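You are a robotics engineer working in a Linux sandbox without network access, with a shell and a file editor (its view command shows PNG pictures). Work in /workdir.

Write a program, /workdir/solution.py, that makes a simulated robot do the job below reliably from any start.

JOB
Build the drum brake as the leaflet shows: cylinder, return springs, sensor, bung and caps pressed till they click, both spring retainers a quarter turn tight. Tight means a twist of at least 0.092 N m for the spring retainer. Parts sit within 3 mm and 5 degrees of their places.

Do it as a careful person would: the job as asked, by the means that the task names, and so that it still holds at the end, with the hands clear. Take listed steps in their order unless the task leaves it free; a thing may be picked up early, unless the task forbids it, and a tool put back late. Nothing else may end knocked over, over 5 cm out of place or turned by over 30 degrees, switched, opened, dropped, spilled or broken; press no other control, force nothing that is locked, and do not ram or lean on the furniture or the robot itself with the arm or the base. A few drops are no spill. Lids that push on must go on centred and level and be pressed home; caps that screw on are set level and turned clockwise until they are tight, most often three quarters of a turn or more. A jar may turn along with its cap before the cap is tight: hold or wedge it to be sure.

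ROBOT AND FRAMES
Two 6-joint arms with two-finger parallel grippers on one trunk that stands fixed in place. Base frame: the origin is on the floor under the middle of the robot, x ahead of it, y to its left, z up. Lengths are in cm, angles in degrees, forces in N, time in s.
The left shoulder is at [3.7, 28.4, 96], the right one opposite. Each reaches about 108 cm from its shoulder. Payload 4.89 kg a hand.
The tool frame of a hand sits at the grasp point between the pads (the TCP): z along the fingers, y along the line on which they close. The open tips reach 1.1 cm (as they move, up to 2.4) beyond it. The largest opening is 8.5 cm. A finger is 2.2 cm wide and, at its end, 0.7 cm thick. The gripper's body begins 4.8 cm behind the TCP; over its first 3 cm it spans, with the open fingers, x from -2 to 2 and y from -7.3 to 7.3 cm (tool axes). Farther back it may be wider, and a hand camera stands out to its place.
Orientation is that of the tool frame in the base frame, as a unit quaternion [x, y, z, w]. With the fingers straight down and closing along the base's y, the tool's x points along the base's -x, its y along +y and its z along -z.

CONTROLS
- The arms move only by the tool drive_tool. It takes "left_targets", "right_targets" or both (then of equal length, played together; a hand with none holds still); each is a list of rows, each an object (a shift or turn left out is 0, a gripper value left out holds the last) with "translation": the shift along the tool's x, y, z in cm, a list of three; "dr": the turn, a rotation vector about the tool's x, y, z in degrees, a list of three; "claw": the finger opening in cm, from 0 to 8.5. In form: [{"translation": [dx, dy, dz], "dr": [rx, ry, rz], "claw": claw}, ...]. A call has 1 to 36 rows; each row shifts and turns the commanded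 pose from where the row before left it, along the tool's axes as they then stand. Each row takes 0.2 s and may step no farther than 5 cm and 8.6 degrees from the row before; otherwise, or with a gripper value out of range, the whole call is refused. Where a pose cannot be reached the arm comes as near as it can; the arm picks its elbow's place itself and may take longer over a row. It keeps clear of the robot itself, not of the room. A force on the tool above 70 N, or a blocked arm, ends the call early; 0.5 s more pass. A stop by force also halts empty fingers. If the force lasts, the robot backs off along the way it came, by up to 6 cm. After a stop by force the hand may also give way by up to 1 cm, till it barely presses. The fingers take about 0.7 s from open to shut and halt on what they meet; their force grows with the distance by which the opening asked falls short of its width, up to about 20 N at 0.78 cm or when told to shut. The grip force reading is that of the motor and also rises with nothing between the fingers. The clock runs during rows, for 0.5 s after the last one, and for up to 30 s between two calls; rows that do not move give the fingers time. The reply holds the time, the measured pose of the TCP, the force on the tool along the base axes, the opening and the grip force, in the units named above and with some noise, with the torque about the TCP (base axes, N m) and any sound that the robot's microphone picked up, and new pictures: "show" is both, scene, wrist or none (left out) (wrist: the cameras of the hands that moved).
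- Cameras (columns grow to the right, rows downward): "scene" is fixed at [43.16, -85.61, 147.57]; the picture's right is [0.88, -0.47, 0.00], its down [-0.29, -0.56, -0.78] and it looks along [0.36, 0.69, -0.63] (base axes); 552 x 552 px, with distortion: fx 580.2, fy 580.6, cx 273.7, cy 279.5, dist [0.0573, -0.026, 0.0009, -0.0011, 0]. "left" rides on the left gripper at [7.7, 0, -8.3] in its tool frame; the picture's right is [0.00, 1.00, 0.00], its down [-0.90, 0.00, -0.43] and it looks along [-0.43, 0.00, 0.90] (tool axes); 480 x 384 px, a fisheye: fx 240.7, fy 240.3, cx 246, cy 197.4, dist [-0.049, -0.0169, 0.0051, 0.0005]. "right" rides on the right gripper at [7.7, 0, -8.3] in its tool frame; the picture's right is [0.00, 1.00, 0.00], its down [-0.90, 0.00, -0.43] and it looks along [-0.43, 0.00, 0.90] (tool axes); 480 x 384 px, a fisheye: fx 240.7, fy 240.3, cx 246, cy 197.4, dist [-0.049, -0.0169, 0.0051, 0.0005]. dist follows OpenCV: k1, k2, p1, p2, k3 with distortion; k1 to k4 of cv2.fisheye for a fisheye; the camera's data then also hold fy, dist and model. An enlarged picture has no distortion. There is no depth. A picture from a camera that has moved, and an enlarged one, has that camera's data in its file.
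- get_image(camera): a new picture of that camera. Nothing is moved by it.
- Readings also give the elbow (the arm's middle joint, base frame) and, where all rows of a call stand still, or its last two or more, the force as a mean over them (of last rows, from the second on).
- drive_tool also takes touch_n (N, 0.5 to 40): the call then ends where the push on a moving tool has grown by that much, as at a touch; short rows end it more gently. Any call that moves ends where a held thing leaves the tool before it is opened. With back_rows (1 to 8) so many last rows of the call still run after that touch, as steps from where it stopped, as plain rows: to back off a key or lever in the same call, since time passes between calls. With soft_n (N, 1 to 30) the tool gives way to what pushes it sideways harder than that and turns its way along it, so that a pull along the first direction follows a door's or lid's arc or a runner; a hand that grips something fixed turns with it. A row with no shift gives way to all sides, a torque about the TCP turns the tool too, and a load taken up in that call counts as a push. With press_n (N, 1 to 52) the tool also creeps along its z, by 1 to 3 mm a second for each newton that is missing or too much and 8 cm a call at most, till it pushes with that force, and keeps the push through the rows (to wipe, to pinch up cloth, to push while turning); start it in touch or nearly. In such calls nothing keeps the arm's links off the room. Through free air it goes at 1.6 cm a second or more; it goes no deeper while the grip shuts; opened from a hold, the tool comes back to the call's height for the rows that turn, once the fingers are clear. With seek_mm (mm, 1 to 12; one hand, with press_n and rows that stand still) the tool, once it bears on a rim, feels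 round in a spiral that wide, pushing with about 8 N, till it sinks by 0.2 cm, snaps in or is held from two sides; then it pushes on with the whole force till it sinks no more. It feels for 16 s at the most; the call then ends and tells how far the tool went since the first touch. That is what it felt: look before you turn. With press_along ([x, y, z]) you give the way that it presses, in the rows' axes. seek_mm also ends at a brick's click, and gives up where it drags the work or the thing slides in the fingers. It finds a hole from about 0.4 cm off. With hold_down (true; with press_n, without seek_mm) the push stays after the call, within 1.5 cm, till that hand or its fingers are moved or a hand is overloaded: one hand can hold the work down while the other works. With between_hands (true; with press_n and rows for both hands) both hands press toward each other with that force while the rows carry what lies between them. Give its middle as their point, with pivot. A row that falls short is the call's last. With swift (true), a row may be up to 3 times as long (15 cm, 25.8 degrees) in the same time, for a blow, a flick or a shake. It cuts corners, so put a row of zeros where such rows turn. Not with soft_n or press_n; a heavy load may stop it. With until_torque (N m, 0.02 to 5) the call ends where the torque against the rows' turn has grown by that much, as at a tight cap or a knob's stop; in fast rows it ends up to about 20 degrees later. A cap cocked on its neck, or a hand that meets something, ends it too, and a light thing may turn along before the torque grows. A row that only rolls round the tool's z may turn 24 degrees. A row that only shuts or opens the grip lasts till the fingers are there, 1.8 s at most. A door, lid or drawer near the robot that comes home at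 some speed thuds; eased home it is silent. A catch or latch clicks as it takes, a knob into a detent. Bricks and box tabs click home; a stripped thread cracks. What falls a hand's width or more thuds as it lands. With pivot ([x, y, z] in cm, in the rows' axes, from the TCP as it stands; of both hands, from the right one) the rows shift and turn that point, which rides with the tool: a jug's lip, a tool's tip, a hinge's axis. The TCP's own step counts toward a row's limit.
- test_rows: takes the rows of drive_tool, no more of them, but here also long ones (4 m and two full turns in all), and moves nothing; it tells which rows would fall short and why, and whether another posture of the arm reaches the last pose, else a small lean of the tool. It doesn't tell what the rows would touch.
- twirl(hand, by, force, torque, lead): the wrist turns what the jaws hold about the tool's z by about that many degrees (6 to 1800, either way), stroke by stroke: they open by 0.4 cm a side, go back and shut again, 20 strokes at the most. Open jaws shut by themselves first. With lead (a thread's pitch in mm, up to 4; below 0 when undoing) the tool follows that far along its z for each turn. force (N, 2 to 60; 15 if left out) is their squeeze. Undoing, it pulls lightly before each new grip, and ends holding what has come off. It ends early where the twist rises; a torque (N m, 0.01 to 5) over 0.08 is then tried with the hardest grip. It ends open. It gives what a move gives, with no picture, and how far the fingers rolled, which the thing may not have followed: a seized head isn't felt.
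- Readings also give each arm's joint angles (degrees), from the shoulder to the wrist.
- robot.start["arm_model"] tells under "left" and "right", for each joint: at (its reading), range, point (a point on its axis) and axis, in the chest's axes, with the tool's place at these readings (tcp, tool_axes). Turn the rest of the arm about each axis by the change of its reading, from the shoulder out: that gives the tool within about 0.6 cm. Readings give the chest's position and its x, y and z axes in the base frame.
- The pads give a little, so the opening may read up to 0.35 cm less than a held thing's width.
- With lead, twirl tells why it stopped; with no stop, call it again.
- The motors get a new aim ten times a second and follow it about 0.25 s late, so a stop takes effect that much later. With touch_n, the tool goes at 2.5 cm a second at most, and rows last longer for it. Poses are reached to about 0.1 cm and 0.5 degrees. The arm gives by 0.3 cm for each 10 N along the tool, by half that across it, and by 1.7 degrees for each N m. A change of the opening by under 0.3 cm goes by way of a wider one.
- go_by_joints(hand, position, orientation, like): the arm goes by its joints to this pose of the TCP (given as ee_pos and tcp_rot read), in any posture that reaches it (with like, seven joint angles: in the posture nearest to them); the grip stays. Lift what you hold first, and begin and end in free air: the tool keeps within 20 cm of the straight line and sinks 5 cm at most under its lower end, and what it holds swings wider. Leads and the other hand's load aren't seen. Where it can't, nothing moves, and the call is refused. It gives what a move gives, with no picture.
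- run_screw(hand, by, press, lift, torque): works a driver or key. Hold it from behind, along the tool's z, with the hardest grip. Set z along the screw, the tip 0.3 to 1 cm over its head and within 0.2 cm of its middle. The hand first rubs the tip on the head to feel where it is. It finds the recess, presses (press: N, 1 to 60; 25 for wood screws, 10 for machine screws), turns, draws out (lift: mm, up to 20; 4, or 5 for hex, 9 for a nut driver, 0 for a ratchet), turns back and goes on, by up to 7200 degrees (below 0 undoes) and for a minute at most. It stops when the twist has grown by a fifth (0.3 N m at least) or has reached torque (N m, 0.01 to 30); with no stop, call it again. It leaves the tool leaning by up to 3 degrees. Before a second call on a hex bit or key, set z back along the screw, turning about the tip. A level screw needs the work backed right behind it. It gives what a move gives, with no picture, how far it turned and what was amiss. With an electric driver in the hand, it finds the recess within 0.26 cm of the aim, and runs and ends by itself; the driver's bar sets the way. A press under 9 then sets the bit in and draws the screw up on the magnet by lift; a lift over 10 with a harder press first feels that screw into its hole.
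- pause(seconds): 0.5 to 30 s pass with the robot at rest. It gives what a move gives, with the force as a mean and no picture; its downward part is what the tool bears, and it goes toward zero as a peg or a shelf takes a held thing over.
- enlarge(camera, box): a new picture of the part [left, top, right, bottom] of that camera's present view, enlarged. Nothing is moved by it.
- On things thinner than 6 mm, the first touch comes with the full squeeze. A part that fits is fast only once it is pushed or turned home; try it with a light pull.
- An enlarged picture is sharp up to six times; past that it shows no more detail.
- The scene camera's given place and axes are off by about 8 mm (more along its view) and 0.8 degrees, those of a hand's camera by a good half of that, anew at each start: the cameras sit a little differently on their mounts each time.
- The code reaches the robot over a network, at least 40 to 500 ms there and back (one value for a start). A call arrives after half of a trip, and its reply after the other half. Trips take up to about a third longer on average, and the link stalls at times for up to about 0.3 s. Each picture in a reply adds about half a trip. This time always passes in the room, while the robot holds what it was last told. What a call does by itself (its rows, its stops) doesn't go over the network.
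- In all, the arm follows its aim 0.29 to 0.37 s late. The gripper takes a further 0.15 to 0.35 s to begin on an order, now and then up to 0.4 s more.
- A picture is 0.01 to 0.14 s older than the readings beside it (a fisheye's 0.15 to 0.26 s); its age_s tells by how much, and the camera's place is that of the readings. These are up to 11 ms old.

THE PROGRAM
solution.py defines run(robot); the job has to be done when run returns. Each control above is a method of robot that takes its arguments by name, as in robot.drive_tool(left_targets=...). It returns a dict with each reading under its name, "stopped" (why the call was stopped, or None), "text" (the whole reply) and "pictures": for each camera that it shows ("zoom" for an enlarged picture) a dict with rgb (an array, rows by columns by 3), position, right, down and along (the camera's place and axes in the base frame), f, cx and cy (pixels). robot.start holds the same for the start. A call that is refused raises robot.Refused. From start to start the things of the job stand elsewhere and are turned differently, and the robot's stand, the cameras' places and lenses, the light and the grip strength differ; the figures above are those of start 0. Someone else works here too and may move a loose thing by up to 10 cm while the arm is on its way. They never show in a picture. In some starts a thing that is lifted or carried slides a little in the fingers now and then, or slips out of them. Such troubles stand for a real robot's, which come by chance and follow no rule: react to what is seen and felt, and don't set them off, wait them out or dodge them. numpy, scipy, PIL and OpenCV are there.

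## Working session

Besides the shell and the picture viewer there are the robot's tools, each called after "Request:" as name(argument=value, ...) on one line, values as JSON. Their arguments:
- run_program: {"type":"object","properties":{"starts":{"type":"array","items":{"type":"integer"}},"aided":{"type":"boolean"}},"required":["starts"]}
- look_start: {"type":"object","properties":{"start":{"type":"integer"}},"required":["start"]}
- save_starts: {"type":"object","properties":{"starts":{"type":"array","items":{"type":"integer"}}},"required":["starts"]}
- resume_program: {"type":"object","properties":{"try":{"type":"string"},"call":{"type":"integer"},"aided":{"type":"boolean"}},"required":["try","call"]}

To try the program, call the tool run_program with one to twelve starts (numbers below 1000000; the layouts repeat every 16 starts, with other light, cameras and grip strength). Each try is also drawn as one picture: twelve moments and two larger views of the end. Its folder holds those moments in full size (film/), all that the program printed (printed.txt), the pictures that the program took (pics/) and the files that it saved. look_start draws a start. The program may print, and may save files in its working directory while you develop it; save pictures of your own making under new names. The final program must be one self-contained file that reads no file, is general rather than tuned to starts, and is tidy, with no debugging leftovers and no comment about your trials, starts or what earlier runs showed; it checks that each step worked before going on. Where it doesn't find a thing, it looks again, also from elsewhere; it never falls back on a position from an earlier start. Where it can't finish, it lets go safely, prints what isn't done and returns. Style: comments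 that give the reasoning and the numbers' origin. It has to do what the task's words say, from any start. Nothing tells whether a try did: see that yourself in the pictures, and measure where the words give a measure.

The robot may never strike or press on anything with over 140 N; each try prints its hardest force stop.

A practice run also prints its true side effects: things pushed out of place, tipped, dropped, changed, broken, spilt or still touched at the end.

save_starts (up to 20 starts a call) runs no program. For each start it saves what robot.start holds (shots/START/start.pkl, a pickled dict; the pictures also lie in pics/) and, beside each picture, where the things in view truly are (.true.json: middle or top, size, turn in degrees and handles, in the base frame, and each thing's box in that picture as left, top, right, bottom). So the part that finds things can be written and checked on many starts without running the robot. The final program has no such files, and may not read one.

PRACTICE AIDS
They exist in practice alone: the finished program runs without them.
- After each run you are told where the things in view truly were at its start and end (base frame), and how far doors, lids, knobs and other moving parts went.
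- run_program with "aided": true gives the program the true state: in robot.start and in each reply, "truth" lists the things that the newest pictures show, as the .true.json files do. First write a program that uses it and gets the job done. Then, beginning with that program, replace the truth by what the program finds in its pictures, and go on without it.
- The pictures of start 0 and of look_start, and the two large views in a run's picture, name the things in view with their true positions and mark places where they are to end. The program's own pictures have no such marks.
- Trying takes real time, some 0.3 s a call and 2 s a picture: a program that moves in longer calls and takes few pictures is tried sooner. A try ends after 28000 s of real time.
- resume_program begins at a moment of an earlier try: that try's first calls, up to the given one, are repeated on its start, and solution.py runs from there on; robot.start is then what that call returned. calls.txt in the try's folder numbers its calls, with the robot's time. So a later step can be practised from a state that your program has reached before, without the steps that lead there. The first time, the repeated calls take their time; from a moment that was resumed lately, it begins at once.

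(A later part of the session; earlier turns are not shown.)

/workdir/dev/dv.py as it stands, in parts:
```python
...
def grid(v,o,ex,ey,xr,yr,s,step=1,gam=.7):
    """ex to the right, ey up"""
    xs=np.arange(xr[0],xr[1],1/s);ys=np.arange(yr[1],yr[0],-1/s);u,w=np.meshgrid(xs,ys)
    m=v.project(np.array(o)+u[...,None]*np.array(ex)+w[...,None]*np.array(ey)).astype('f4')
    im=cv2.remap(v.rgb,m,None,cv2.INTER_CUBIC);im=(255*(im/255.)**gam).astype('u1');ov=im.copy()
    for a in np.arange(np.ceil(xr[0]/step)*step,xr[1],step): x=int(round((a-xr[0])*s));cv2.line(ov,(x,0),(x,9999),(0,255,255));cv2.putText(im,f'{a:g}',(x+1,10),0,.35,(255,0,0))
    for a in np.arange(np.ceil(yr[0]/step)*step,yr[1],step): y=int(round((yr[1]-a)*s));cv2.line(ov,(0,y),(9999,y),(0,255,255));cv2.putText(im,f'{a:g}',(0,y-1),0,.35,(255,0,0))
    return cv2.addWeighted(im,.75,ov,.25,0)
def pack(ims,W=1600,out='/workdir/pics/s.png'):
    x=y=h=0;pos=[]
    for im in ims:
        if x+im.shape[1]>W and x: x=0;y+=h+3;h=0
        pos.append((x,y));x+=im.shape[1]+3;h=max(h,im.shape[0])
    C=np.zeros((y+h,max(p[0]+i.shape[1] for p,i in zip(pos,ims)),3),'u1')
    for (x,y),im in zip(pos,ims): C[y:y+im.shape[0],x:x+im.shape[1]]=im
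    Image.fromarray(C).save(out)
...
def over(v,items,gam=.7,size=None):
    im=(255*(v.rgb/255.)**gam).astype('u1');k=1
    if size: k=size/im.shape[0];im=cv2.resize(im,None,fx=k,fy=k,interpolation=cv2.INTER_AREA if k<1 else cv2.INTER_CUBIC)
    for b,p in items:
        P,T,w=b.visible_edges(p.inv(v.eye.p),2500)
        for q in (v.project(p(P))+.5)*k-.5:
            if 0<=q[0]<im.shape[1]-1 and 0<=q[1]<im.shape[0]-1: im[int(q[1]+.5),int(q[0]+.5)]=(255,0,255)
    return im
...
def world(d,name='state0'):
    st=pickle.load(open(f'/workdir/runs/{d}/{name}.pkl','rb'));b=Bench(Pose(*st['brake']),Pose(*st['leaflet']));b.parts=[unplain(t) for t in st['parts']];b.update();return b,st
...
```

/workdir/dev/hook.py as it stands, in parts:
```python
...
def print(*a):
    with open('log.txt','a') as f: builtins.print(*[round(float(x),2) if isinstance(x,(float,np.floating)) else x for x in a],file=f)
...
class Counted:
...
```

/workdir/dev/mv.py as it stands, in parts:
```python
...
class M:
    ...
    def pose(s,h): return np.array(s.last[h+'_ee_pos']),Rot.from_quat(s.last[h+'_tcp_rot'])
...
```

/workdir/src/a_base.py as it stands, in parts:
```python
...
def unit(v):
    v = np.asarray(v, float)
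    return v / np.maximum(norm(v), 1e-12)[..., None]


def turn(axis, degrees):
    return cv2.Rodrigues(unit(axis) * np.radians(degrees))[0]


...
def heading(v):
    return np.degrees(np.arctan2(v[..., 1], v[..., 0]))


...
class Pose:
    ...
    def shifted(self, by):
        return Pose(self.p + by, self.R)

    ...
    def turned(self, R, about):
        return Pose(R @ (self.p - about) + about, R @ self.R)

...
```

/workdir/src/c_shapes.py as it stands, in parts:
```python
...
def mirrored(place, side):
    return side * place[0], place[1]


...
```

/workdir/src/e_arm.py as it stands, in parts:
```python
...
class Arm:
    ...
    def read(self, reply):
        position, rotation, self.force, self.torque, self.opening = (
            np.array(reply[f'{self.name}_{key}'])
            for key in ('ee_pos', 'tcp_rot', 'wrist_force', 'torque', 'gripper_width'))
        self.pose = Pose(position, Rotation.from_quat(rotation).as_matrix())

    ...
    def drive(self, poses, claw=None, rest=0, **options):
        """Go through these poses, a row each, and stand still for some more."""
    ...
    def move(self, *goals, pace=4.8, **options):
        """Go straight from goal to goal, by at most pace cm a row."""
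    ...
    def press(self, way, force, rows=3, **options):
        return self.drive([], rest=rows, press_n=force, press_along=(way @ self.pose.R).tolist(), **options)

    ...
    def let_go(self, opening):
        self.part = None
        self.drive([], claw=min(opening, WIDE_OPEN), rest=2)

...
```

Request:
resume_program(try="016_start0", call=192)

```text
start 0: the program ran to its end; ended at 1503 s after 429 calls; force stops 0; side effects: none; picture: runs/018_start0/film.png
truly, at the start (base frame, cm): brake piston middle [77.3, 47.5, 75.2], turned 116.0 degrees; brake piston middle [61.2, 45.0, 75.2], turned -76.0 degrees; silver brake shoe middle [83.1, 12.5, 75.9], turned -99.0 degrees; blue brake shoe middle [73.5, -14.8, 75.9], turned -130.0 degrees; adjuster strut middle [79.5, 36.5, 76.7], turned -90.0 degrees; yellow hold-down spring middle [85.7, -58.2, 75.1], turned 80.0 degrees; yellow hold-down spring middle [93.4, -19.8, 75.1], turned -131.0 degrees; handbrake lever middle [103.8, -40.3, 74.6], turned 40.0 degrees; adjuster pawl middle [89.6, -36.8, 75.3], turned 86.0 degrees; wheel cylinder middle [101.3, 30.0, 76.1], turned -99.0 degrees; red return spring middle [83.6, 36.2, 75.5], turned -96.0 degrees; green return spring middle [95.4, 43.6, 75.2], turned -157.0 degrees; spring retainer middle [73.6, -50.9, 74.4], turned 51.0 degrees; spring retainer middle [77.7, -28.1, 74.4], turned 73.0 degrees; white pivot cap middle [87.8, -51.7, 74.5], turned -141.0 degrees; white pivot cap middle [92.4, -50.2, 74.5], turned 119.0 degrees
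truly, at the end (base frame, cm): brake piston middle [89.3, -3.6, 79.2], turned -89.0 degrees; brake piston middle [89.2, 1.5, 79.2], turned 90.0 degrees; silver brake shoe middle [80.0, 5.3, 79.2], turned -90.0 degrees; blue brake shoe middle [80.1, -7.4, 79.2], turned -91.0 degrees; adjuster strut middle [83.5, -1.1, 79.4], turned -90.0 degrees; yellow hold-down spring middle [79.8, -10.2, 80.4], turned -171.0 degrees; yellow hold-down spring middle [79.6, 8.2, 80.4], turned -65.0 degrees; handbrake lever middle [103.8, -40.3, 74.6], turned 40.0 degrees; adjuster pawl middle [83.8, 5.1, 79.8], turned -89.0 degrees; wheel cylinder middle [89.3, -1.0, 78.5], turned -89.0 degrees; red return spring middle [86.1, -1.0, 79.5], turned -90.0 degrees; green return spring middle [73.9, -1.0, 79.4], turned -89.0 degrees; spring retainer middle [79.7, -10.2, 82.0], turned 6.0 degrees; spring retainer middle [79.7, 8.2, 82.0], turned 1.0 degrees; white pivot cap middle [87.8, -51.7, 74.5], turned -141.0 degrees; white pivot cap middle [92.4, -50.2, 74.5], turned 119.0 degrees
```

```bash
/workdir/lg
```

```text
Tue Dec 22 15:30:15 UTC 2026
== wheel cylinder 192 468.3
  pre left [ 0.35 -0.06 -0.94] 4.7 0.71 1.0 (0.07253607355982906, 0.18747561694179662)
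  insp 0.64 0.55 0.81 [-0.05  0.01 -0.03] [2.69 0.72 0.19] w 2.65
  step seat
   start [ 0.16 -0.07  0.9 ] 0.17 [ 0.7 -0.  -1. ] [ 0.   -0.01  0.  ] None 
   down [-0.03  0.04  0.02] 0.28 [0.2 0.6 1.5] [-0.01 -0.03  0.02] None 
   p8 [ 0.01 -0.03 -0.13] 0.44 [ 1.7 -2.7  6.5] [ 0.03  0.01 -0.06] None snap
   p12 [ 0.01 -0.03 -0.13] 0.44 [ 1.19 -5.1  12.  ] [ 0.09  0.04 -0.02] None 
   p16 [ 0.01 -0.03 -0.15] 0.25 [-0.11 -4.5  15.8 ] [ 0.03  0.06 -0.14] None 
   p20 [ 0.03  0.   -0.2 ] 0.28 [-0.41 -4.7  18.6 ] [ 0.04  0.12 -0.16] None 
   p25 [ 0.04  0.04 -0.34] 0.34 [ 0.5 -2.8 22.1] [ 0.06  0.19 -0.1 ] None 
   p30 [ 0.03  0.1  -0.77] 0.26 [-0.2 -3.  28.4] [ 0.1   0.36 -0.05] None 
   p35 [ 0.03  0.1  -0.78] 0.16 [ 0.39 -3.3  33.3 ] [ 0.12  0.44 -0.06] None 
  check 0.8 [ 0.01  0.04 -0.05] [ 1.43  0.03 -0.38]
== piston 222 542.7
  pre left [ 0.14  0.12 -0.98] 4.6 0.89 1.0 (0.015434880240324345, 0.07170232798630129)
  insp 0.8 0.79 0.99 [-0.02 -0.01  0.  ] [ 3.19 -0.06 -0.79] w 2.6
  step seat
   start [-0.18 -0.14  2.58] 0.19 [-1.1 -0.4  0.1] [ 0.03 -0.01  0.04] None 
   down [-0.02  0.1   0.04] 0.31 [-0.4 -0.7  0.3] [-0.03  0.01 -0.02] None 
   p8 [ 0.14  0.14 -0.22] 0.39 [ 0.7  -0.99  6.5 ] [ 0.15  0.02 -0.04] None 
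  check 0.74 [-0.02  0.06  0.01] [-0.12 -2.78  0.  ]
== piston 245 600.7
  pre left [-0.11  0.15 -0.98] 4.6 0.84 1.0 (0.03696168975597456, 0.22369735803609442)
  insp 0.76 0.73 0.86 [-0.02  0.06 -0.04] [-2.78  0.06 -0.46] w 2.52
  step seat
   start [ 0.09 -0.04  2.4 ] 0.31 [ 0.3  0.  -0.3] [ 0.03 -0.03 -0.03] None 
   down [-0.06  0.08 -0.01] 0.29 [ 0.8 -1.4  0.9] [0.01 0.03 0.01] None 
   p8 [-0.23  0.02 -0.17] 0.25 [-2.    0.39  7.6 ] [-0.16  0.03 -0.03] None 
  check 0.62 [0.08 0.03 0.08] [0.35 2.88 0.  ]
== bung 267 653.5
  pre right [ 0. -0. -1.] 3.3 0.77 1.0 (0.036433205649283165, 0.011695645793629179)
  insp 0.74 0.72 0.74 [-0.03  0.01 -0.01] [-0.72  0.31 -0.11] w 1.28
  step seat
   start [-0.11  0.06  1.22] 0.27 [ 0.8 -0.4 -0.4] [-0.01 -0.01 -0.02] None 
   down [0.   0.02 0.52] 0.27 [ 0.8  1.  -0.6] [0. 0. 0.] stopped in row 5 (right hand): the force on the tool changed by as much as was asked; the commanded pose now lies on the row's line, as far along as the tool got 
   p8 [0.   0.01 0.36] 0.21 [-0.9 -1.8  7. ] [-0.04  0.09  0.  ] None 
   p12 [ 0.    0.02 -0.02] 0.27 [ 1.4 -1.4  8.5] [0.   0.11 0.02] None snap
  check 0.78 [0.01 0.02 0.01] [ 0.6  -0.36  0.  ]
== sensor 293 713.0
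  pre right [-0.  0. -1.] 3.58 0.81 1.0 (0.02644825332271463, 0.05007889597006015)
  insp 0.71 0.68 0.92 [-0.02 -0.11  0.02] [ 0.25 -0.05 -0.17] w 1.63
  step seat
   start [0.08 0.02 1.78] 0.27 [-0.5  0.3 -1.5] [-0.01  0.04 -0.02] None 
   down [0.05 0.02 0.42] 0.45 [ 0.2  0.9 -1.5] [ 0.01 -0.01  0.03] stopped in row 9 (right hand): the force on the tool changed by as much as was asked; the commanded pose now lies on the row's line, as far along as the tool got 
   p8 [0.03 0.06 0.06] 0.18 [-2.8 -0.7  6.5] [ 0.05 -0.03 -0.03] None snap
   p12 [0.03 0.06 0.06] 0.03 [-0.8 -1.5 11.9] [ 0.03  0.07 -0.04] None 
   p16 [0.02 0.06 0.01] 0.13 [ 0.2 -1.9 15.5] [-0.01  0.03 -0.03] None 
   p20 [-0.01  0.07 -0.15] 0.21 [-0.41 -3.9  20.3 ] [-0.09  0.01 -0.04] None 
   p25 [-0.01  0.07 -0.15] 0.21 [ 1.19 -4.9  24.8 ] [-0.11  0.06 -0.01] None 
   p30 [-0.01  0.07 -0.16] 0.3 [ 2.39 -5.9  30.3 ] [-0.15  0.09 -0.03] None 
   p35 [-0.01  0.06 -0.16] 0.3 [ 1.89 -7.   35.9 ] [-0.16  0.16 -0.03] None 
  check 0.77 [0.05 0.04 0.02] [ 0.18  0.24 -0.  ]
== blue shoe 322 776.4
  pre right [ 0.  0. -1.] 6.0 0.62 0.92 (0.05922662550534346, 0.1375495644893827)
  insp 0.54 0.51 0.78 [-0.04  0.02 -0.04] [ 0.21  0.23 -0.51] w 4.66
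  step seat
   start [-0.03  0.09  3.66] 0.35 [-0.  -0.4 -3.7] [-0.06  0.02  0.02] None 
   down [ 0.04 -0.    0.07] 0.31 [0.9 0.7 0. ] [-0.02  0.02  0.02] None 
   p8 [ 0.04 -0.    0.07] 0.3 [ 0.2 -0.5  4.4] [-0.16  0.11 -0.02] None 
  check 0.68 [-0.03 -0.01 -0.02] [ 0.02  0.49 -0.09]
== silver shoe 344 833.1
  pre left [ 0.  0. -1.] 2.7 0.6 0.92 (0.033711394823787044, 0.06777659979577472)
  insp 0.44 0.34 0.77 [0.11 0.   0.06] [-0.38  0.19  0.53] w 0.68
  step seat
   start [ 0.04 -0.    3.6 ] 0.3 [-0.5  0.5 -2.9] [0.07 0.07 0.03] None 
   down [ 0.06  0.02 -0.02] 0.54 [-0.9  0.3 -2.6] [0.04 0.02 0.01] None 
   p8 [ 0.1   0.01 -0.05] 0.52 [-0.9 -2.6  5.5] [0.09 0.08 0.02] None 
  check 0.73 [ 0.07  0.08 -0.01] [ 0.12  0.02 -0.2 ]
== strut 366 895.3
  pre left [-0.02 -0.   -1.  ] 2.98 0.73 1.0 (0.04296251417746974, 0.005954768930266297)
  insp 0.66 0.64 0.72 [-0.05  0.04 -0.02] [-2.13  0.07  0.09] w 0.91
  step seat
   start [-0.08  0.06  1.23] 0.75 [ 0.   0.2 -0.9] [ 0.02 -0.01  0.  ] None 
   down [ 0.08  0.04 -0.  ] 0.27 [ 0.3 -0.5 -0.9] [-0.01  0.01 -0.01] None 
   p8 [ 0.08  0.05 -0.02] 0.42 [-0.8 -2.3  7.9] [0.02 0.   0.01] None 
  check 0.7 [0.03 0.06 0.04] [ 1.92 -0.08 -0.23]
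== red return spring 388 948.4
  pre left [ 0.05 -0.01 -1.  ] 3.04 0.79 1.0 (0.017517500487130043, 0.1275248394659998)
  insp 0.74 0.68 0.8 [-0.03  0.06  0.01] [-1.42 -0.14  0.06] w 1.1
  step hand over
  insp 0.69 0.67 0.84 [-0.04  0.01  0.01] [ 0.79 -0.01  0.02] w 1.06
  step seat
   start [ 0.02 -0.12  1.22] 0.07 [ 0.2 -0.4 -0.8] [0.01 0.03 0.01] None 
   down [0.05 0.   0.1 ] 0.55 [-2.1  0.6  1.9] [ 0.12 -0.11 -0.05] None 
   p8 [-0.04  0.03 -0.03] 0.45 [-3.5  -1.99  8.1 ] [0.04 0.05 0.01] None snap
   p12 [-0.04  0.03 -0.04] 0.46 [-2.41 -3.8  12.7 ] [ 0.13  0.11 -0.01] None 
   p16 [-0.03  0.02 -0.07] 0.57 [-2.3 -1.1 14.3] [0.11 0.01 0.01] None 
   p20 [ 0.02  0.01 -0.54] 0.51 [-1.3 -1.9 15.5] [ 0.19  0.03 -0.01] None 
   p25 [ 0.03  0.01 -1.64] 0.67 [ 0.39 -3.4  14.8 ] [0.06 0.04 0.01] None 
   p30 [ 0.04  0.01 -2.41] 0.95 [ 1.09 -8.9  27.4 ] [-0.06 -0.03  0.04] None 
   p35 [ 0.04  0.01 -2.42] 0.95 [  0.68 -10.5   35.4 ] [-0.1   0.09  0.01] None 
  check 0.45 [-0.   -0.02  0.04] [-1.69 -0.14  0.09]
== green return spring 431 1066.8
  pre left [ 0.34 -0.34 -0.88] 1.94 0.8 1.0 (0.026427063510799337, 0.020787225406202998)
  insp 0.66 0.6 0.7 [-0.01  0.03 -0.01] [-8.33  0.49  2.77] w 1.11
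  step seat
   start [-0.   -0.04  1.08] 0.41 [ 0.1 -0.  -0.9] [-0.01  0.03 -0.02] None 
   down [0.03 0.04 0.2 ] 0.27 [-1.7 -0.2  1.1] [ 0.05 -0.06 -0.01] None 
   p8 [-0.02  0.07  0.05] 0.16 [-3.8  -0.29  6.7 ] [ 0.02 -0.06  0.02] None snap
   p12 [-0.01  0.06  0.04] 0.26 [-4.9  -1.29 10.7 ] [0.07 0.01 0.02] None 
   p16 [-0.01  0.03 -0.06] 0.35 [-4.3  -2.59 14.2 ] [ 0.16  0.02 -0.04] None 
   p20 [ 0.04  0.04 -0.2 ] 0.43 [-3.71 -4.49 20.  ] [ 0.21  0.12 -0.11] None 
   p25 [ 0.05  0.04 -0.22] 0.46 [-4.61 -4.19 23.7 ] [ 0.23  0.18 -0.11] None 
   p30 [ 0.06  0.04 -0.24] 0.43 [-4.81 -5.49 28.2 ] [ 0.23  0.23 -0.11] None 
   p35 [ 0.06  0.03 -0.26] 0.53 [-4.41 -7.69 35.8 ] [ 0.29  0.33 -0.09] None 
  check 0.41 [-0.03  0.01  0.08] [-2.38 -0.22 -0.12]
== hold-down spring 459 1140.6
  pre right [ 0.01 -0.   -1.  ] 3.44 0.77 1.0 (0.0020584917515629403, 0.01423241545196073)
  insp 0.65 0.65 0.84 [-0.02  0.03 -0.06] [-0.48  0.51  0.21] w 1.41
  step seat
   start [-0.08  0.07  3.25] 0.18 [0.  0.5 0.3] [-0.01  0.01  0.02] None 
   down [-0.02 -0.02  0.01] 0.24 [0.7 0.7 0.3] [0.01 0.02 0.03] None 
   p8 [-0.02 -0.01  0.  ] 0.37 [ 1.4 -1.5  8.6] [0.03 0.12 0.04] None 
  check 0.64 [-0.06 -0.    0.02] [ 1.03  1.85 -0.  ]
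== hold-down spring 482 1195.9
  pre right [ 0.01  0.01 -1.  ] 3.44 0.78 1.0 (0.030165066984739582, 0.00746028042838819)
  insp 0.7 0.67 0.82 [-0.03  0.01 -0.03] [-0.3  -1.39 -0.02] w 1.41
  step seat
   start [-0.19 -0.02  3.33] 0.1 [-0.8 -0.4 -0.2] [0.01 0.   0.  ] None 
   down [-0.07  0.02  0.04] 0.1 [1.  0.1 0.1] [0.04 0.02 0.01] None 
   p8 [-0.06  0.05  0.  ] 0.1 [ 0.8 -2.6  7.8] [-0.02  0.09  0.05] None 
  check 0.77 [-0.05  0.02 -0.03] [-0.37  1.95  0.  ]
== spring retainer 504 1249.5
  pre right [-0.01 -0.   -1.  ] 2.84 0.77 1.0 (0.04869235102233582, 0.010563481713197912)
  insp 0.67 0.57 0.92 [-0.06 -0.07  0.01] [-0.23 -0.21  0.03] w 1.93
  step seat
   start [-0.13 -0.01  1.27] 0.17 [-0.4  0.3  0.3] [ 0.03  0.   -0.03] None 
   down [-0.01  0.02  0.29] 0.2 [-0.5  0.8 -0.1] [0.02 0.04 0.03] stopped in row 6 (right hand): the force on the tool changed by as much as was asked; the commanded pose now lies on the row's line, as far along as the tool got 
   p8 [-0.01  0.01  0.26] 0.35 [ 0.8 -1.1  9.1] [-0.01  0.03  0.05] None 
   turn [-0.02  0.05  0.23] 10.13 [ 1.5 -0.9  6.7] [-0.03  0.    0.02] None 
   turn [-0.02  0.05  0.2 ] 19.93 [ 1.4 -0.9  8.2] [-0.03  0.03 -0.04] None 
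   turn [-0.04  0.02  0.18] 29.83 [ 1.2 -1.5  9.5] [-0.03  0.08  0.01] None 
   turn [-0.05  0.02  0.15] 39.83 [ 2.  -2.4  7.7] [0.01 0.05 0.02] None 
   turn [-0.04  0.02  0.12] 50.11 [ 1.1 -1.7  7.7] [ 0.01  0.05 -0.01] None 
   turn [-0.04  0.04  0.08] 59.97 [ 1.5 -0.8  8.1] [0.01 0.05 0.04] None 
   turn [-0.04  0.04  0.03] 69.83 [ 0.6 -1.3  9.1] [-0.02  0.02  0.01] None 
   turn [-0.05  0.05 -0.01] 79.54 [ 0.6 -1.7  8.9] [0.03 0.   0.07] None 
   turn [-0.07  0.05 -0.03] 89.87 [ 1.4 -0.1  6.8] [-0.01  0.04  0.05] None 
   turn [-0.04  0.06 -0.16] 99.62 [ 1.3 -0.5  6.9] [-0.02  0.03  0.07] None 
   turn [-0.04  0.08 -0.35] 110.02 [ 1.  -1.1  7.2] [ 0.    0.03 -0.05] None 
   turn [ 0.    0.09 -0.52] 120.0 [ 0.4 -0.   6.2] [-0.02  0.04 -0.06] None 
   turn [-0.01  0.09 -0.59] 129.75 [-0.3 -1.1  6.7] [0.01 0.03 0.16] None 
  check 0.69 [0.03 0.01 0.08] [ 0.03  0.17 -0.  ]
== spring retainer 542 1322.0
  pre right [-0.09  0.05 -0.99] 3.94 0.68 1.0 (0.022775441258279214, 0.025596461794478664)
  insp 0.65 0.55 0.97 [-0.07  0.01  0.03] [-0.18 -6.06  0.62] w 1.97
  step seat
   start [-0.   -0.03  1.08] 0.39 [-0.3  0.1 -0.9] [ 0.01 -0.01 -0.01] None 
   down [-0.    0.02  0.27] 0.19 [-1.4  0.7 -0.5] [ 0.03  0.   -0.01] stopped in row 6 (right hand): the force on the tool changed by as much as was asked; the commanded pose now lies on the row's line, as far along as the tool got 
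   p8 [0.02 0.05 0.2 ] 0.29 [ 0.4 -1.4  8.4] [0.03 0.04 0.02] None 
   turn [0.06 0.07 0.17] 9.97 [ 1.2 -2.1  7.6] [-0.04  0.08 -0.01] None 
   turn [0.05 0.05 0.11] 19.94 [-1.4 -1.2  8.7] [ 0.04  0.05 -0.05] None 
   turn [0.07 0.04 0.07] 29.85 [ 1.5 -2.7  8.4] [ 0.02  0.06 -0.02] None 
   turn [0.11 0.04 0.06] 39.86 [ 2.2 -2.6  7.6] [-0.02  0.09  0.01] None 
   turn [0.12 0.04 0.02] 49.8 [2.6 0.5 9.3] [-0.08  0.01  0.01] None 
   turn [ 0.14  0.04 -0.03] 59.94 [0.8 0.5 6.4] [-0.02  0.01 -0.01] None 
   turn [ 0.16 -0.   -0.06] 70.03 [ 0.6 -0.3  7.9] [-0.01 -0.04  0.06] None 
   turn [ 0.18 -0.01 -0.1 ] 79.79 [1.2 0.2 8.1] [ 0.01 -0.01  0.09] None 
   turn [ 0.15 -0.04 -0.22] 89.61 [ 0.5 -2.1  7.2] [0.02 0.07 0.11] None 
   turn [ 0.13 -0.08 -0.38] 99.96 [ 1.6 -2.4  6.3] [-0.02  0.01  0.03] None 
   turn [ 0.14 -0.09 -0.58] 109.94 [1.1 1.  6.1] [-0.03 -0.03 -0.08] None 
   turn [ 0.11 -0.09 -0.66] 119.64 [-0.6  2.   7.6] [ 0.02 -0.02  0.12] None 
   turn [ 0.1  -0.1  -0.82] 129.92 [1.  0.9 6. ] [-0.04 -0.01  0.09] None 
   turn [ 0.06 -0.07 -0.95] 139.91 [-0.3  0.9  6. ] [0.02 0.07 0.02] None 
  check 0.7 [-0.   -0.03  0.07] [ 0.35 -0.08 -0.  ]
== pawl 577 1394.0
  pre right [ 0.05  0.07 -1.  ] 2.45 0.78 0.91 (0.046368231481497685, 0.03940820772274745)
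  insp 0.72 0.67 0.83 [-0.05  0.01 -0.05] [ 0.9  -0.02  1.21] w 1.55
  step set down
  follow pawl 0.73 -> pawl 0.69 [72.79 18.93 74.32]
  pre left [-0.02  0.08 -1.  ] 3.55 0.7 0.99 (0.03365697867043134, 0.4925688935653132)
  insp 0.7 0.69 0.9 [-0.03 -0.04  0.02] [-0.99  0.35  0.24] w 1.47
  step seat
   start [ 0.06 -0.02  2.36] 0.33 [-0.1 -0.4 -1. ] [0.   0.02 0.01] None 
   down [ 0.08 -0.    0.02] 0.17 [-0.7 -0.3  0.8] [ 0.01  0.   -0.03] None 
   p8 [ 0.09 -0.   -0.  ] 0.18 [-0.9 -2.4  7.1] [0.06 0.01 0.04] None 
  check 0.66 [ 0.06 -0.01 -0.09] [ 4.33  2.35 -0.36]
== lever 621 1502.6
Traceback (most recent call last):
  File "<string>", line 18, in run
  File "/workdir/src/k_work.py", line 166, in fit
    arm = self.pick(part, plan)
  File "/workdir/src/k_work.py", line 54, in pick
    arm, tool, width, opening = first(
                                ~~~~~^
  File "/workdir/src/a_base.py", line 28, in first
    raise Trouble(otherwise)
<run_path>.Trouble: no hand can get at it
```

```bash
cd /workdir
./dv <<'E'
vs=lws('018_start0/*pawl_views_of*')[-2:]+lws('018_start0/*springr_views_of*')[:2]+lws('018_start0/*springr_inspect*')[:2]
pack([over(v,[]) for v in vs])
E
```

```text
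(no output)
```

View /workdir/pics/s.png

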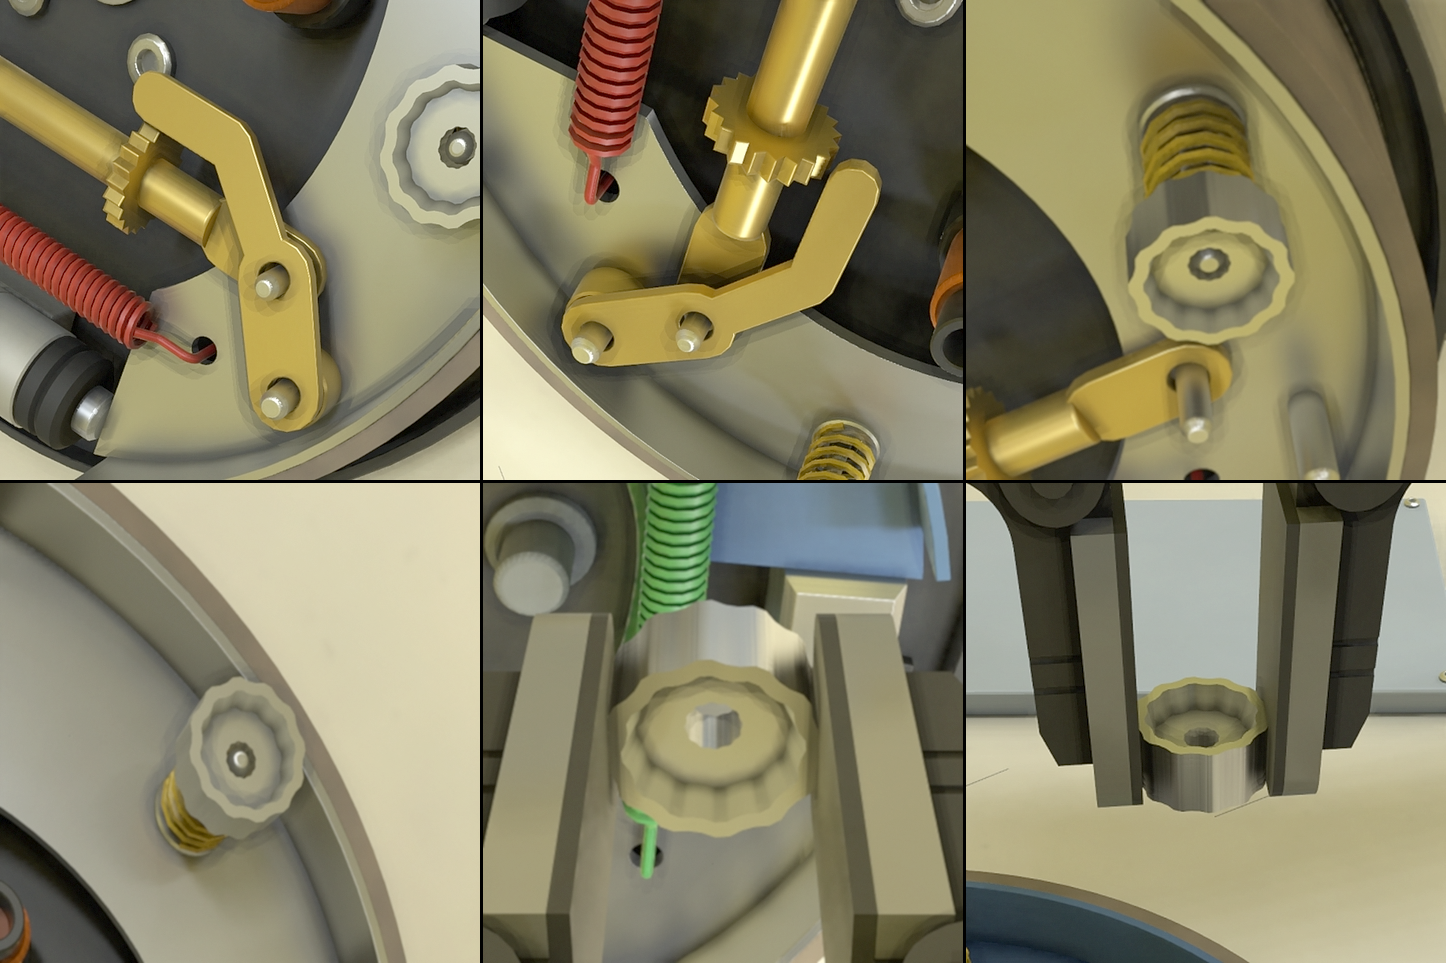

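View /workdir/runs/018_start0/film.png

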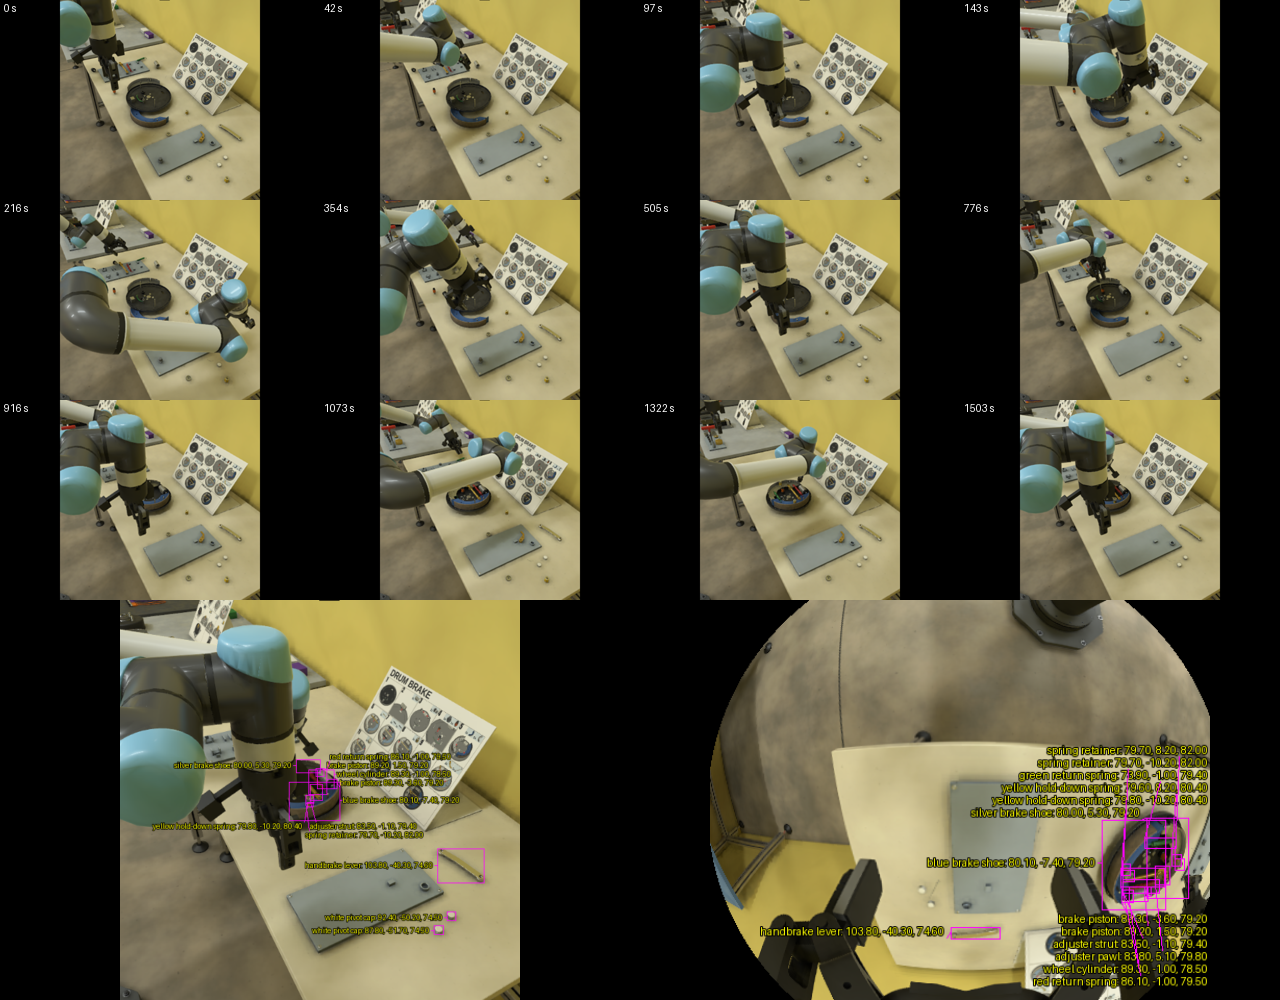

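```bash
cd /workdir; awk '$1>=504 && $1<=526' runs/018_start0/calls.txt | tr '\n' ';'; ./dv <<'E'
b,st=world('018_start0','state621')
S=[p for p in b.parts if p.kind is SHOES[1]][0]
vs=lws('018_start0/*springr_views_of*')[:1]+lws('018_start0/*pawl_views_of*')[-2:]+lws('018_start0/*silvers_views_of*')+lws('018_start0/*bluesho_views_of*')
ims=[]
for i,v in enumerate(vs):
  side=-1 if i<5 else 1;S=[p for p in b.parts if p.kind is SHOES[side<0]][0]
  for pin in (STRUT_PIN,PIVOT_PIN):
    o=S.pose((*mirrored(pin,side),0));ex=unit(np.cross(o-v.eye.p,Z))
    ims.append(grid(v,o,ex,Z,(-.7,.7),(1.4,4.6),70,.5))
pack(ims)
E
```

```text
504 1249.6 s enlarge;505 1255.6 s drive_tool;506 1255.8 s enlarge;507 1258.0 s drive_tool;508 1259.5 s drive_tool;509 1261.1 s drive_tool;510 1263.6 s drive_tool;511 1266.5 s drive_tool;512 1272.1 s drive_tool;513 1272.3 s enlarge;514 1272.6 s enlarge;515 1278.0 s drive_tool;516 1280.2 s drive_tool;517 1282.3 s drive_tool;518 1283.4 s drive_tool;519 1284.4 s drive_tool;520 1285.5 s drive_tool;521 1286.5 s drive_tool;522 1288.6 s drive_tool;523 1290.5 s drive_tool;524 1292.1 s drive_tool;525 1293.8 s drive_tool;526 1295.4 s drive_tool;
```

View /workdir/pics/s.png

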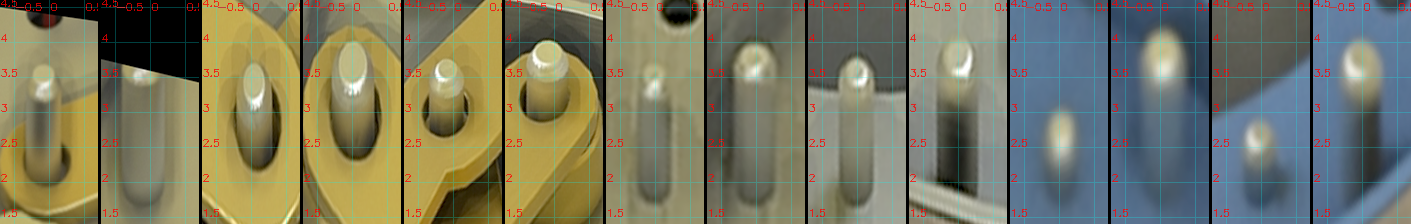

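```bash
cd /workdir; ./dv <<'E'
sub('c_sh',"top, 2.87, 0.23)","top, 2.82 if side > 0 else 3.55, 0.23)")
sub('c_top',"WEB + 0.15))], 0.9,","WEB + 0.15))], 1.58,")
E
cat > dev/t_x.py <<'E'
def run(robot):
  try:
    robot=Counted(robot)
    A=[Arm(robot,'left'),Arm(robot,'right')];A[0].other,A[1].other=A[1],A[0]
    a=A[1]
    def log(w,r):
        a.read(r);t=robot.get_image(camera='right').get('truth')
        t=t['things'] if isinstance(t,dict) else t
        t=[(np.array(x['centre']),x.get('turn',x.get('yaw',x))) for x in t if 'retainer' in x['name'] and x['centre'][2]>80]
        print(w,a.pose.p,heading(a.pose.R[:,0]),a.opening,r['right_gripper_force'],a.force,a.torque,[(k,r[k]) for k in r if k not in robot.start and 'mean' not in k],r['stopped'],t)
        return r
    log('p',a.press(-Z,6,rows=4))
    for i in range(3): log('t',a.move(a.pose.turned(turn(-Z,15),a.pose.p),press_n=6,rest=1))
    for tq in (.05,.1,.13,.16,.2,.25,.3,.4,.6):
        r=log(tq,robot.twirl(hand='right',by=90,force=30,torque=tq,lead=4))
        if tq==.1: print(r['text'][-400:])
  except Exception: print(traceback.format_exc())
E
cat > solution.py <<'E'
RESUME=('018_start0',522);STOP='none'
exec(open('/workdir/dev/hook.py').read())
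exec(open('/workdir/dev/t_build.py').read())
exec(open('/workdir/dev/t_x.py').read())
E
```

```text
(no output)
```

Request:
resume_program(try="018_start0", call=522, aided=true)

```text
start 0: the program ran to its end; ended at 1449 s after 26 calls; force stops 0; side effects: none; picture: runs/019_start0/film.png
truly, at the start (base frame, cm): brake piston middle [77.3, 47.5, 75.2], turned 116.0 degrees; brake piston middle [61.2, 45.0, 75.2], turned -76.0 degrees; silver brake shoe middle [83.1, 12.5, 75.9], turned -99.0 degrees; blue brake shoe middle [73.5, -14.8, 75.9], turned -130.0 degrees; adjuster strut middle [79.5, 36.5, 76.7], turned -90.0 degrees; yellow hold-down spring middle [85.7, -58.2, 75.1], turned 80.0 degrees; yellow hold-down spring middle [93.4, -19.8, 75.1], turned -131.0 degrees; handbrake lever middle [103.8, -40.3, 74.6], turned 40.0 degrees; adjuster pawl middle [89.6, -36.8, 75.3], turned 86.0 degrees; wheel cylinder middle [101.3, 30.0, 76.1], turned -99.0 degrees; red return spring middle [83.6, 36.2, 75.5], turned -96.0 degrees; green return spring middle [95.4, 43.6, 75.2], turned -157.0 degrees; spring retainer middle [73.6, -50.9, 74.4], turned 51.0 degrees; spring retainer middle [77.7, -28.1, 74.4], turned 73.0 degrees; white pivot cap middle [87.8, -51.7, 74.5], turned -141.0 degrees; white pivot cap middle [92.4, -50.2, 74.5], turned 119.0 degrees
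truly, at the end (base frame, cm): brake piston middle [89.3, -3.6, 79.2], turned -89.0 degrees; brake piston middle [89.2, 1.5, 79.2], turned 90.0 degrees; silver brake shoe middle [80.1, 5.4, 79.2], turned -90.0 degrees; blue brake shoe middle [80.0, -7.4, 79.2], turned -91.0 degrees; adjuster strut middle [83.5, -1.0, 79.4], turned -90.0 degrees; yellow hold-down spring middle [79.7, -10.2, 80.4], turned -171.0 degrees; yellow hold-down spring middle [79.7, 8.2, 80.4], turned -64.0 degrees; handbrake lever middle [103.8, -40.3, 74.6], turned 40.0 degrees; adjuster pawl middle [89.6, -36.8, 75.3], turned 86.0 degrees; wheel cylinder middle [89.3, -1.0, 78.5], turned -89.0 degrees; red return spring middle [86.1, -1.0, 79.5], turned -90.0 degrees; green return spring middle [73.9, -1.0, 79.4], turned -90.0 degrees; spring retainer middle [73.6, -50.9, 74.4], turned 51.0 degrees; spring retainer middle [79.7, 8.2, 82.0], turned 1.0 degrees; white pivot cap middle [87.8, -51.7, 74.5], turned -141.0 degrees; white pivot cap middle [92.4, -50.2, 74.5], turned 119.0 degrees
```

```bash
/workdir/lg
```

```text
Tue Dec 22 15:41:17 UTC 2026
p [79.67  8.18 84.28] -90.33 1.95 19.8 [-1.3 -0.6  6.7] [0.   0.02 0.  ] [] None [(array([79.7,  8.2, 82.2]), 90.0)]
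t [79.68  8.17 84.24] -104.95 1.95 19.8 [-1.5 -1.   4.4] [-0.05  0.02  0.03] [] None [(array([79.7,  8.2, 82.2]), 76.0)]
t [79.69  8.18 84.19] -119.9 1.95 19.7 [ 0.  -1.3  5.2] [ 0.   -0.01  0.03] [] None [(array([79.7,  8.2, 82.1]), 61.0)]
t [79.69  8.2  84.16] -134.82 1.95 19.6 [-0.3 -1.7  5.2] [-0.01  0.   -0.03] [] None [(array([79.7,  8.2, 82.1]), 46.0)]
0.05 [79.67  8.19 84.07] -140.59 2.98 0.0 [ 0.3  0.  -0.5] [-0.02 -0.01  0.  ] [('fingers rolled', 28.0), ('strokes', 2)] the twist at the wrist rose to the torque asked for [(array([79.7,  8.2, 82. ]), 8.0)]
0.1 [79.69  8.2  84.05] -145.92 3.03 0.0 [ 0.   0.  -0.1] [-0.01 -0.03  0.01] [('fingers rolled', 38.0), ('strokes', 2)] the twist at the wrist rose to the torque asked for [(array([79.7,  8.2, 82. ]), 1.0)]
ce: [-0.16, 0.25, 0.08]
right_torque: [-0.01, -0.03, 0.01]
right_gripper_width: 3.03
right_gripper_force: 0.0
right_joint angles: [25.7, 67.1, 0.0, 29.2, 96.5, 90.4, -8.3]
right_elbow: [40.99, -24.21, 112.4]
chest position: [-0.01, 0.0, 96.01]
chest axes: [[1.0, 0.0, 0.0], [0.0, 1.0, 0.0], [0.0, 0.0, 1.0]]
fingers rolled: 38.0
strokes: 2
stopped: the twist at the wrist rose to the torque asked for
0.13 [79.68  8.25 83.96] 111.35 2.97 0.1 [-0.1  0.1 -0.7] [-0.01  0.01  0.  ] [('fingers rolled', 90.0), ('strokes', 3)] None [(array([79.7,  8.2, 82. ]), 1.0)]
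0.16 [79.68  8.26 83.96] 104.79 2.97 0.1 [ 0.4  0.3 -0.6] [ 0.01 -0.04  0.02] [('fingers rolled', 0.0), ('strokes', 2)] the twist at the wrist rose to the torque asked for [(array([79.7,  8.2, 82. ]), 1.0)]
0.2 [79.69  8.22 83.93] 75.05 2.97 0.0 [-0.7 -0.6 -0.6] [ 0.01 -0.05  0.  ] [('fingers rolled', 90.0), ('strokes', 2)] None [(array([79.7,  8.2, 82. ]), 1.0)]
0.25 [79.72  8.17 83.88] 104.7 2.97 0.0 [0.1 0.1 0. ] [-0.01  0.03 -0.01] [('fingers rolled', 90.0), ('strokes', 2)] None [(array([79.7,  8.2, 82. ]), 1.0)]
0.3 [79.73  8.24 83.83] 75.21 2.97 0.1 [ 0.4 -0.2 -0.3] [-0.03  0.    0.01] [('fingers rolled', 90.0), ('strokes', 2)] None [(array([79.7,  8.2, 82. ]), 1.0)]
0.4 [79.72  8.16 83.84] 105.36 2.97 0.1 [-0.4  0.1 -0.4] [ 0.05 -0.02 -0.01] [('fingers rolled', 90.0), ('strokes', 2)] None [(array([79.7,  8.2, 82. ]), 1.0)]
0.6 [79.7  8.2 83.8] 75.46 2.97 0.1 [ 0.4 -0.3 -0.5] [-0.02  0.02  0.  ] [('fingers rolled', 90.0), ('strokes', 2)] None [(array([79.7,  8.2, 82. ]), 1.0)]
```

```bash
cd /workdir; cat > dev/t_x.py <<'E'
def run(robot):
  try:
    robot=Counted(robot)
    A=[Arm(robot,'left'),Arm(robot,'right')];A[0].other,A[1].other=A[1],A[0]
    a=A[1]
    def log(w,r,n=0):
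        a.read(r);t=robot.enlarge(camera='right',box=[200,230,280,310]).get('truth')
        t=t['things'] if isinstance(t,dict) else t
        t=[x.get('turn',x.get('yaw',x)) for x in t if 'retainer' in x['name'] and x['centre'][2]>80]
        tq=[a.torque[2]]+[robot.pause(seconds=.5)['right_torque'][2] for i in range(n)]
        print(w,a.pose.p[2],heading(a.pose.R[:,0])+180,a.opening,a.force,np.array(tq),np.mean(tq),r.get('heard',''),str(r['stopped'])[:150],t)
        return r
    for i in range(2): log('t',a.move(a.pose.turned(turn(-Z,33),a.pose.p),press_n=4,rest=1),4)
    p=a.pose
    for i in range(1,22): log('s',a.move(p.turned(turn(-Z,3*i),p.p).shifted(-.003*min(3*i,24)*Z)),4)
    for tq in (.1,.12,.14,.16,.18,.2):
        a.let_go(2.6);a.drive([],claw=0,rest=2)
        log(tq,a.move(a.pose.turned(turn(-Z,33),a.pose.p),until_torque=tq),2)
        a.let_go(2.6);a.move(p)
  except Exception: print(traceback.format_exc())
E
```

```text
(no output)
```

Request:
resume_program(try="018_start0", call=522, aided=true)

```text
start 0: the program ran to its end; ended at 1496 s after 186 calls; force stops 0; side effects: none; picture: runs/020_start0/film.png
truly, at the start (base frame, cm): brake piston middle [77.3, 47.5, 75.2], turned 116.0 degrees; brake piston middle [61.2, 45.0, 75.2], turned -76.0 degrees; silver brake shoe middle [83.1, 12.5, 75.9], turned -99.0 degrees; blue brake shoe middle [73.5, -14.8, 75.9], turned -130.0 degrees; adjuster strut middle [79.5, 36.5, 76.7], turned -90.0 degrees; yellow hold-down spring middle [85.7, -58.2, 75.1], turned 80.0 degrees; yellow hold-down spring middle [93.4, -19.8, 75.1], turned -131.0 degrees; handbrake lever middle [103.8, -40.3, 74.6], turned 40.0 degrees; adjuster pawl middle [89.6, -36.8, 75.3],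 turned 86.0 degrees; wheel cylinder middle [101.3, 30.0, 76.1], turned -99.0 degrees; red return spring middle [83.6, 36.2, 75.5], turned -96.0 degrees; green return spring middle [95.4, 43.6, 75.2], turned -157.0 degrees; spring retainer middle [73.6, -50.9, 74.4], turned 51.0 degrees; spring retainer middle [77.7, -28.1, 74.4], turned 73.0 degrees; white pivot cap middle [87.8, -51.7, 74.5], turned -141.0 degrees; white pivot cap middle [92.4, -50.2, 74.5], turned 119.0 degrees
truly, at the end (base frame, cm): brake piston middle [89.3, -3.6, 79.2], turned -89.0 degrees; brake piston middle [89.2, 1.5, 79.2], turned 90.0 degrees; silver brake shoe middle [80.1, 5.4, 79.2], turned -90.0 degrees; blue brake shoe middle [80.0, -7.4, 79.2], turned -91.0 degrees; adjuster strut middle [83.5, -1.0, 79.4], turned -90.0 degrees; yellow hold-down spring middle [79.7, -10.2, 80.4], turned -171.0 degrees; yellow hold-down spring middle [79.7, 8.2, 80.4], turned -64.0 degrees; handbrake lever middle [103.8, -40.3, 74.6], turned 40.0 degrees; adjuster pawl middle [89.6, -36.8, 75.3], turned 86.0 degrees; wheel cylinder middle [89.3, -1.0, 78.5], turned -89.0 degrees; red return spring middle [86.1, -1.0, 79.5], turned -90.0 degrees; green return spring middle [73.9, -1.0, 79.4], turned -90.0 degrees; spring retainer middle [73.6, -50.9, 74.4], turned 51.0 degrees; spring retainer middle [79.7, 8.2, 82.0], turned 1.0 degrees; white pivot cap middle [87.8, -51.7, 74.5], turned -141.0 degrees; white pivot cap middle [92.4, -50.2, 74.5], turned 119.0 degrees
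```

```bash
/workdir/lg
```

```text
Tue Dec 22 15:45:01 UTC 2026
t 84.19 56.82 1.95 [-0.5 -0.2  3.5] [ 0.04  0.03  0.   -0.02  0.02] 0.01  None [58.0]
t 84.13 23.77 1.95 [-0.3 -0.9  2. ] [0.02 0.01 0.03 0.05 0.03] 0.03  None [25.0]
s 84.13 21.09 1.95 [0.  0.5 3.3] [0.04 0.05 0.03 0.04 0.04] 0.04  None [22.0]
s 84.12 17.83 1.95 [-1.   0.   3.7] [0.09 0.02 0.05 0.03 0.03] 0.04  None [19.0]
s 84.11 14.59 1.95 [ 0.2 -0.4  4.7] [0.07 0.03 0.05 0.04 0.05] 0.05  None [16.0]
s 84.1 12.05 1.95 [ 0.5 -0.3  4.7] [0.06 0.09 0.05 0.06 0.06] 0.06  None [13.0]
s 84.08 8.72 1.95 [ 0.3 -0.4  4.7] [ 0.09  0.09  0.06  0.06 -0.02] 0.06  None [10.0]
s 84.05 5.39 1.95 [-0.1 -1.5  6.3] [0.07 0.06 0.06 0.05 0.06] 0.06  None [7.0]
s 84.03 3.09 1.95 [-3.2  0.5  3.9] [0.11 0.05 0.09 0.03 0.03] 0.06  None [6.0]
s 83.98 359.77 1.95 [-3.9 -2.1  3.5] [0.09 0.11 0.08 0.11 0.06] 0.09  None [2.0]
s 83.97 356.79 1.95 [-3.7 -2.2  0.3] [0.17 0.15 0.13 0.13 0.12] 0.14  None [0.0]
s 83.97 353.93 1.96 [-0.4 -1.1 -2.7] [0.14 0.14 0.11 0.1  0.1 ] 0.12  None [0.0]
s 83.98 350.71 1.96 [ 2.5 -1.  -5.5] [0.15 0.12 0.08 0.07 0.07] 0.1  None [0.0]
s 84.0 347.71 2.04 [ 2.2 -2.1 -5.5] [0.12 0.05 0.07 0.08 0.06] 0.08  None [0.0]
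s 84.04 344.49 2.04 [-0.1 -3.3 -5.8] [0.06 0.03 0.06 0.07 0.01] 0.05  None [0.0]
s 84.06 341.94 2.04 [-0.7 -2.8 -4.6] [0.07 0.03 0.02 0.01 0.02] 0.03  None [0.0]
s 84.08 338.68 2.04 [ 0.5 -1.9 -5. ] [0.05 0.02 0.02 0.   0.02] 0.02  None [1.0]
s 84.11 335.63 1.93 [-0.7 -2.4 -4.8] [ 0.01  0.03 -0.01  0.01 -0.03] 0.0  None [1.0]
s 84.13 332.93 1.93 [ 0.1 -3.5 -3.2] [ 0.   -0.01 -0.03 -0.04 -0.06] -0.03  None [1.0]
s 84.14 329.73 1.93 [-2.2 -2.7 -3. ] [-0.01 -0.14 -0.07 -0.1  -0.09] -0.08  None [1.0]
s 84.14 326.76 1.94 [-2.6 -4.3  0.3] [-0.01 -0.03 -0.02 -0.05  0.  ] -0.02  None [1.0]
s 84.14 324.0 1.94 [-2.6 -2.6  1.7] [0.09 0.07 0.07 0.1  0.08] 0.08  None [0.0]
s 84.13 320.85 1.94 [-2.  -5.1  2.5] [0.18 0.11 0.1  0.07 0.14] 0.12  None [0.0]
0.1 84.08 318.31 1.96 [-0.8 -0.5  0.3] [-0.02 -0.01  0.02] -0.0  stopped in row 2 (right hand): the torque grew by the amount asked; the commanded pose is now the measured one [1.0]
0.12 84.15 358.74 1.92 [-0.4 -0.5 -0.2] [-0.08  0.02  0.02] -0.01  stopped in row 4 (right hand): the torque grew by the amount asked; the commanded pose is now the measured one [1.0]
0.14 84.15 358.85 1.9 [-0.3  0.3  0.1] [-0.03  0.02  0.06] 0.02  stopped in row 4 (right hand): the torque grew by the amount asked; the commanded pose is now the measured one [1.0]
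0.16 84.12 358.17 1.93 [-0.1  0.5  0.6] [-0.04  0.08  0.08] 0.04  stopped in row 4 (right hand): the torque grew by the amount asked; the commanded pose is now the measured one [1.0]
0.18 84.11 356.68 1.95 [-0.4 -0.9 -0.2] [0.06 0.1  0.1 ] 0.09  stopped in row 4 (right hand): the torque grew by the amount asked; the commanded pose is now the measured one [1.0]
0.2 84.14 354.61 1.96 [ 1.1  0.2 -0.7] [0.01 0.04 0.09] 0.05  stopped in row 4 (right hand): the torque grew by the amount asked; the commanded pose is now the measured one [1.0]
```

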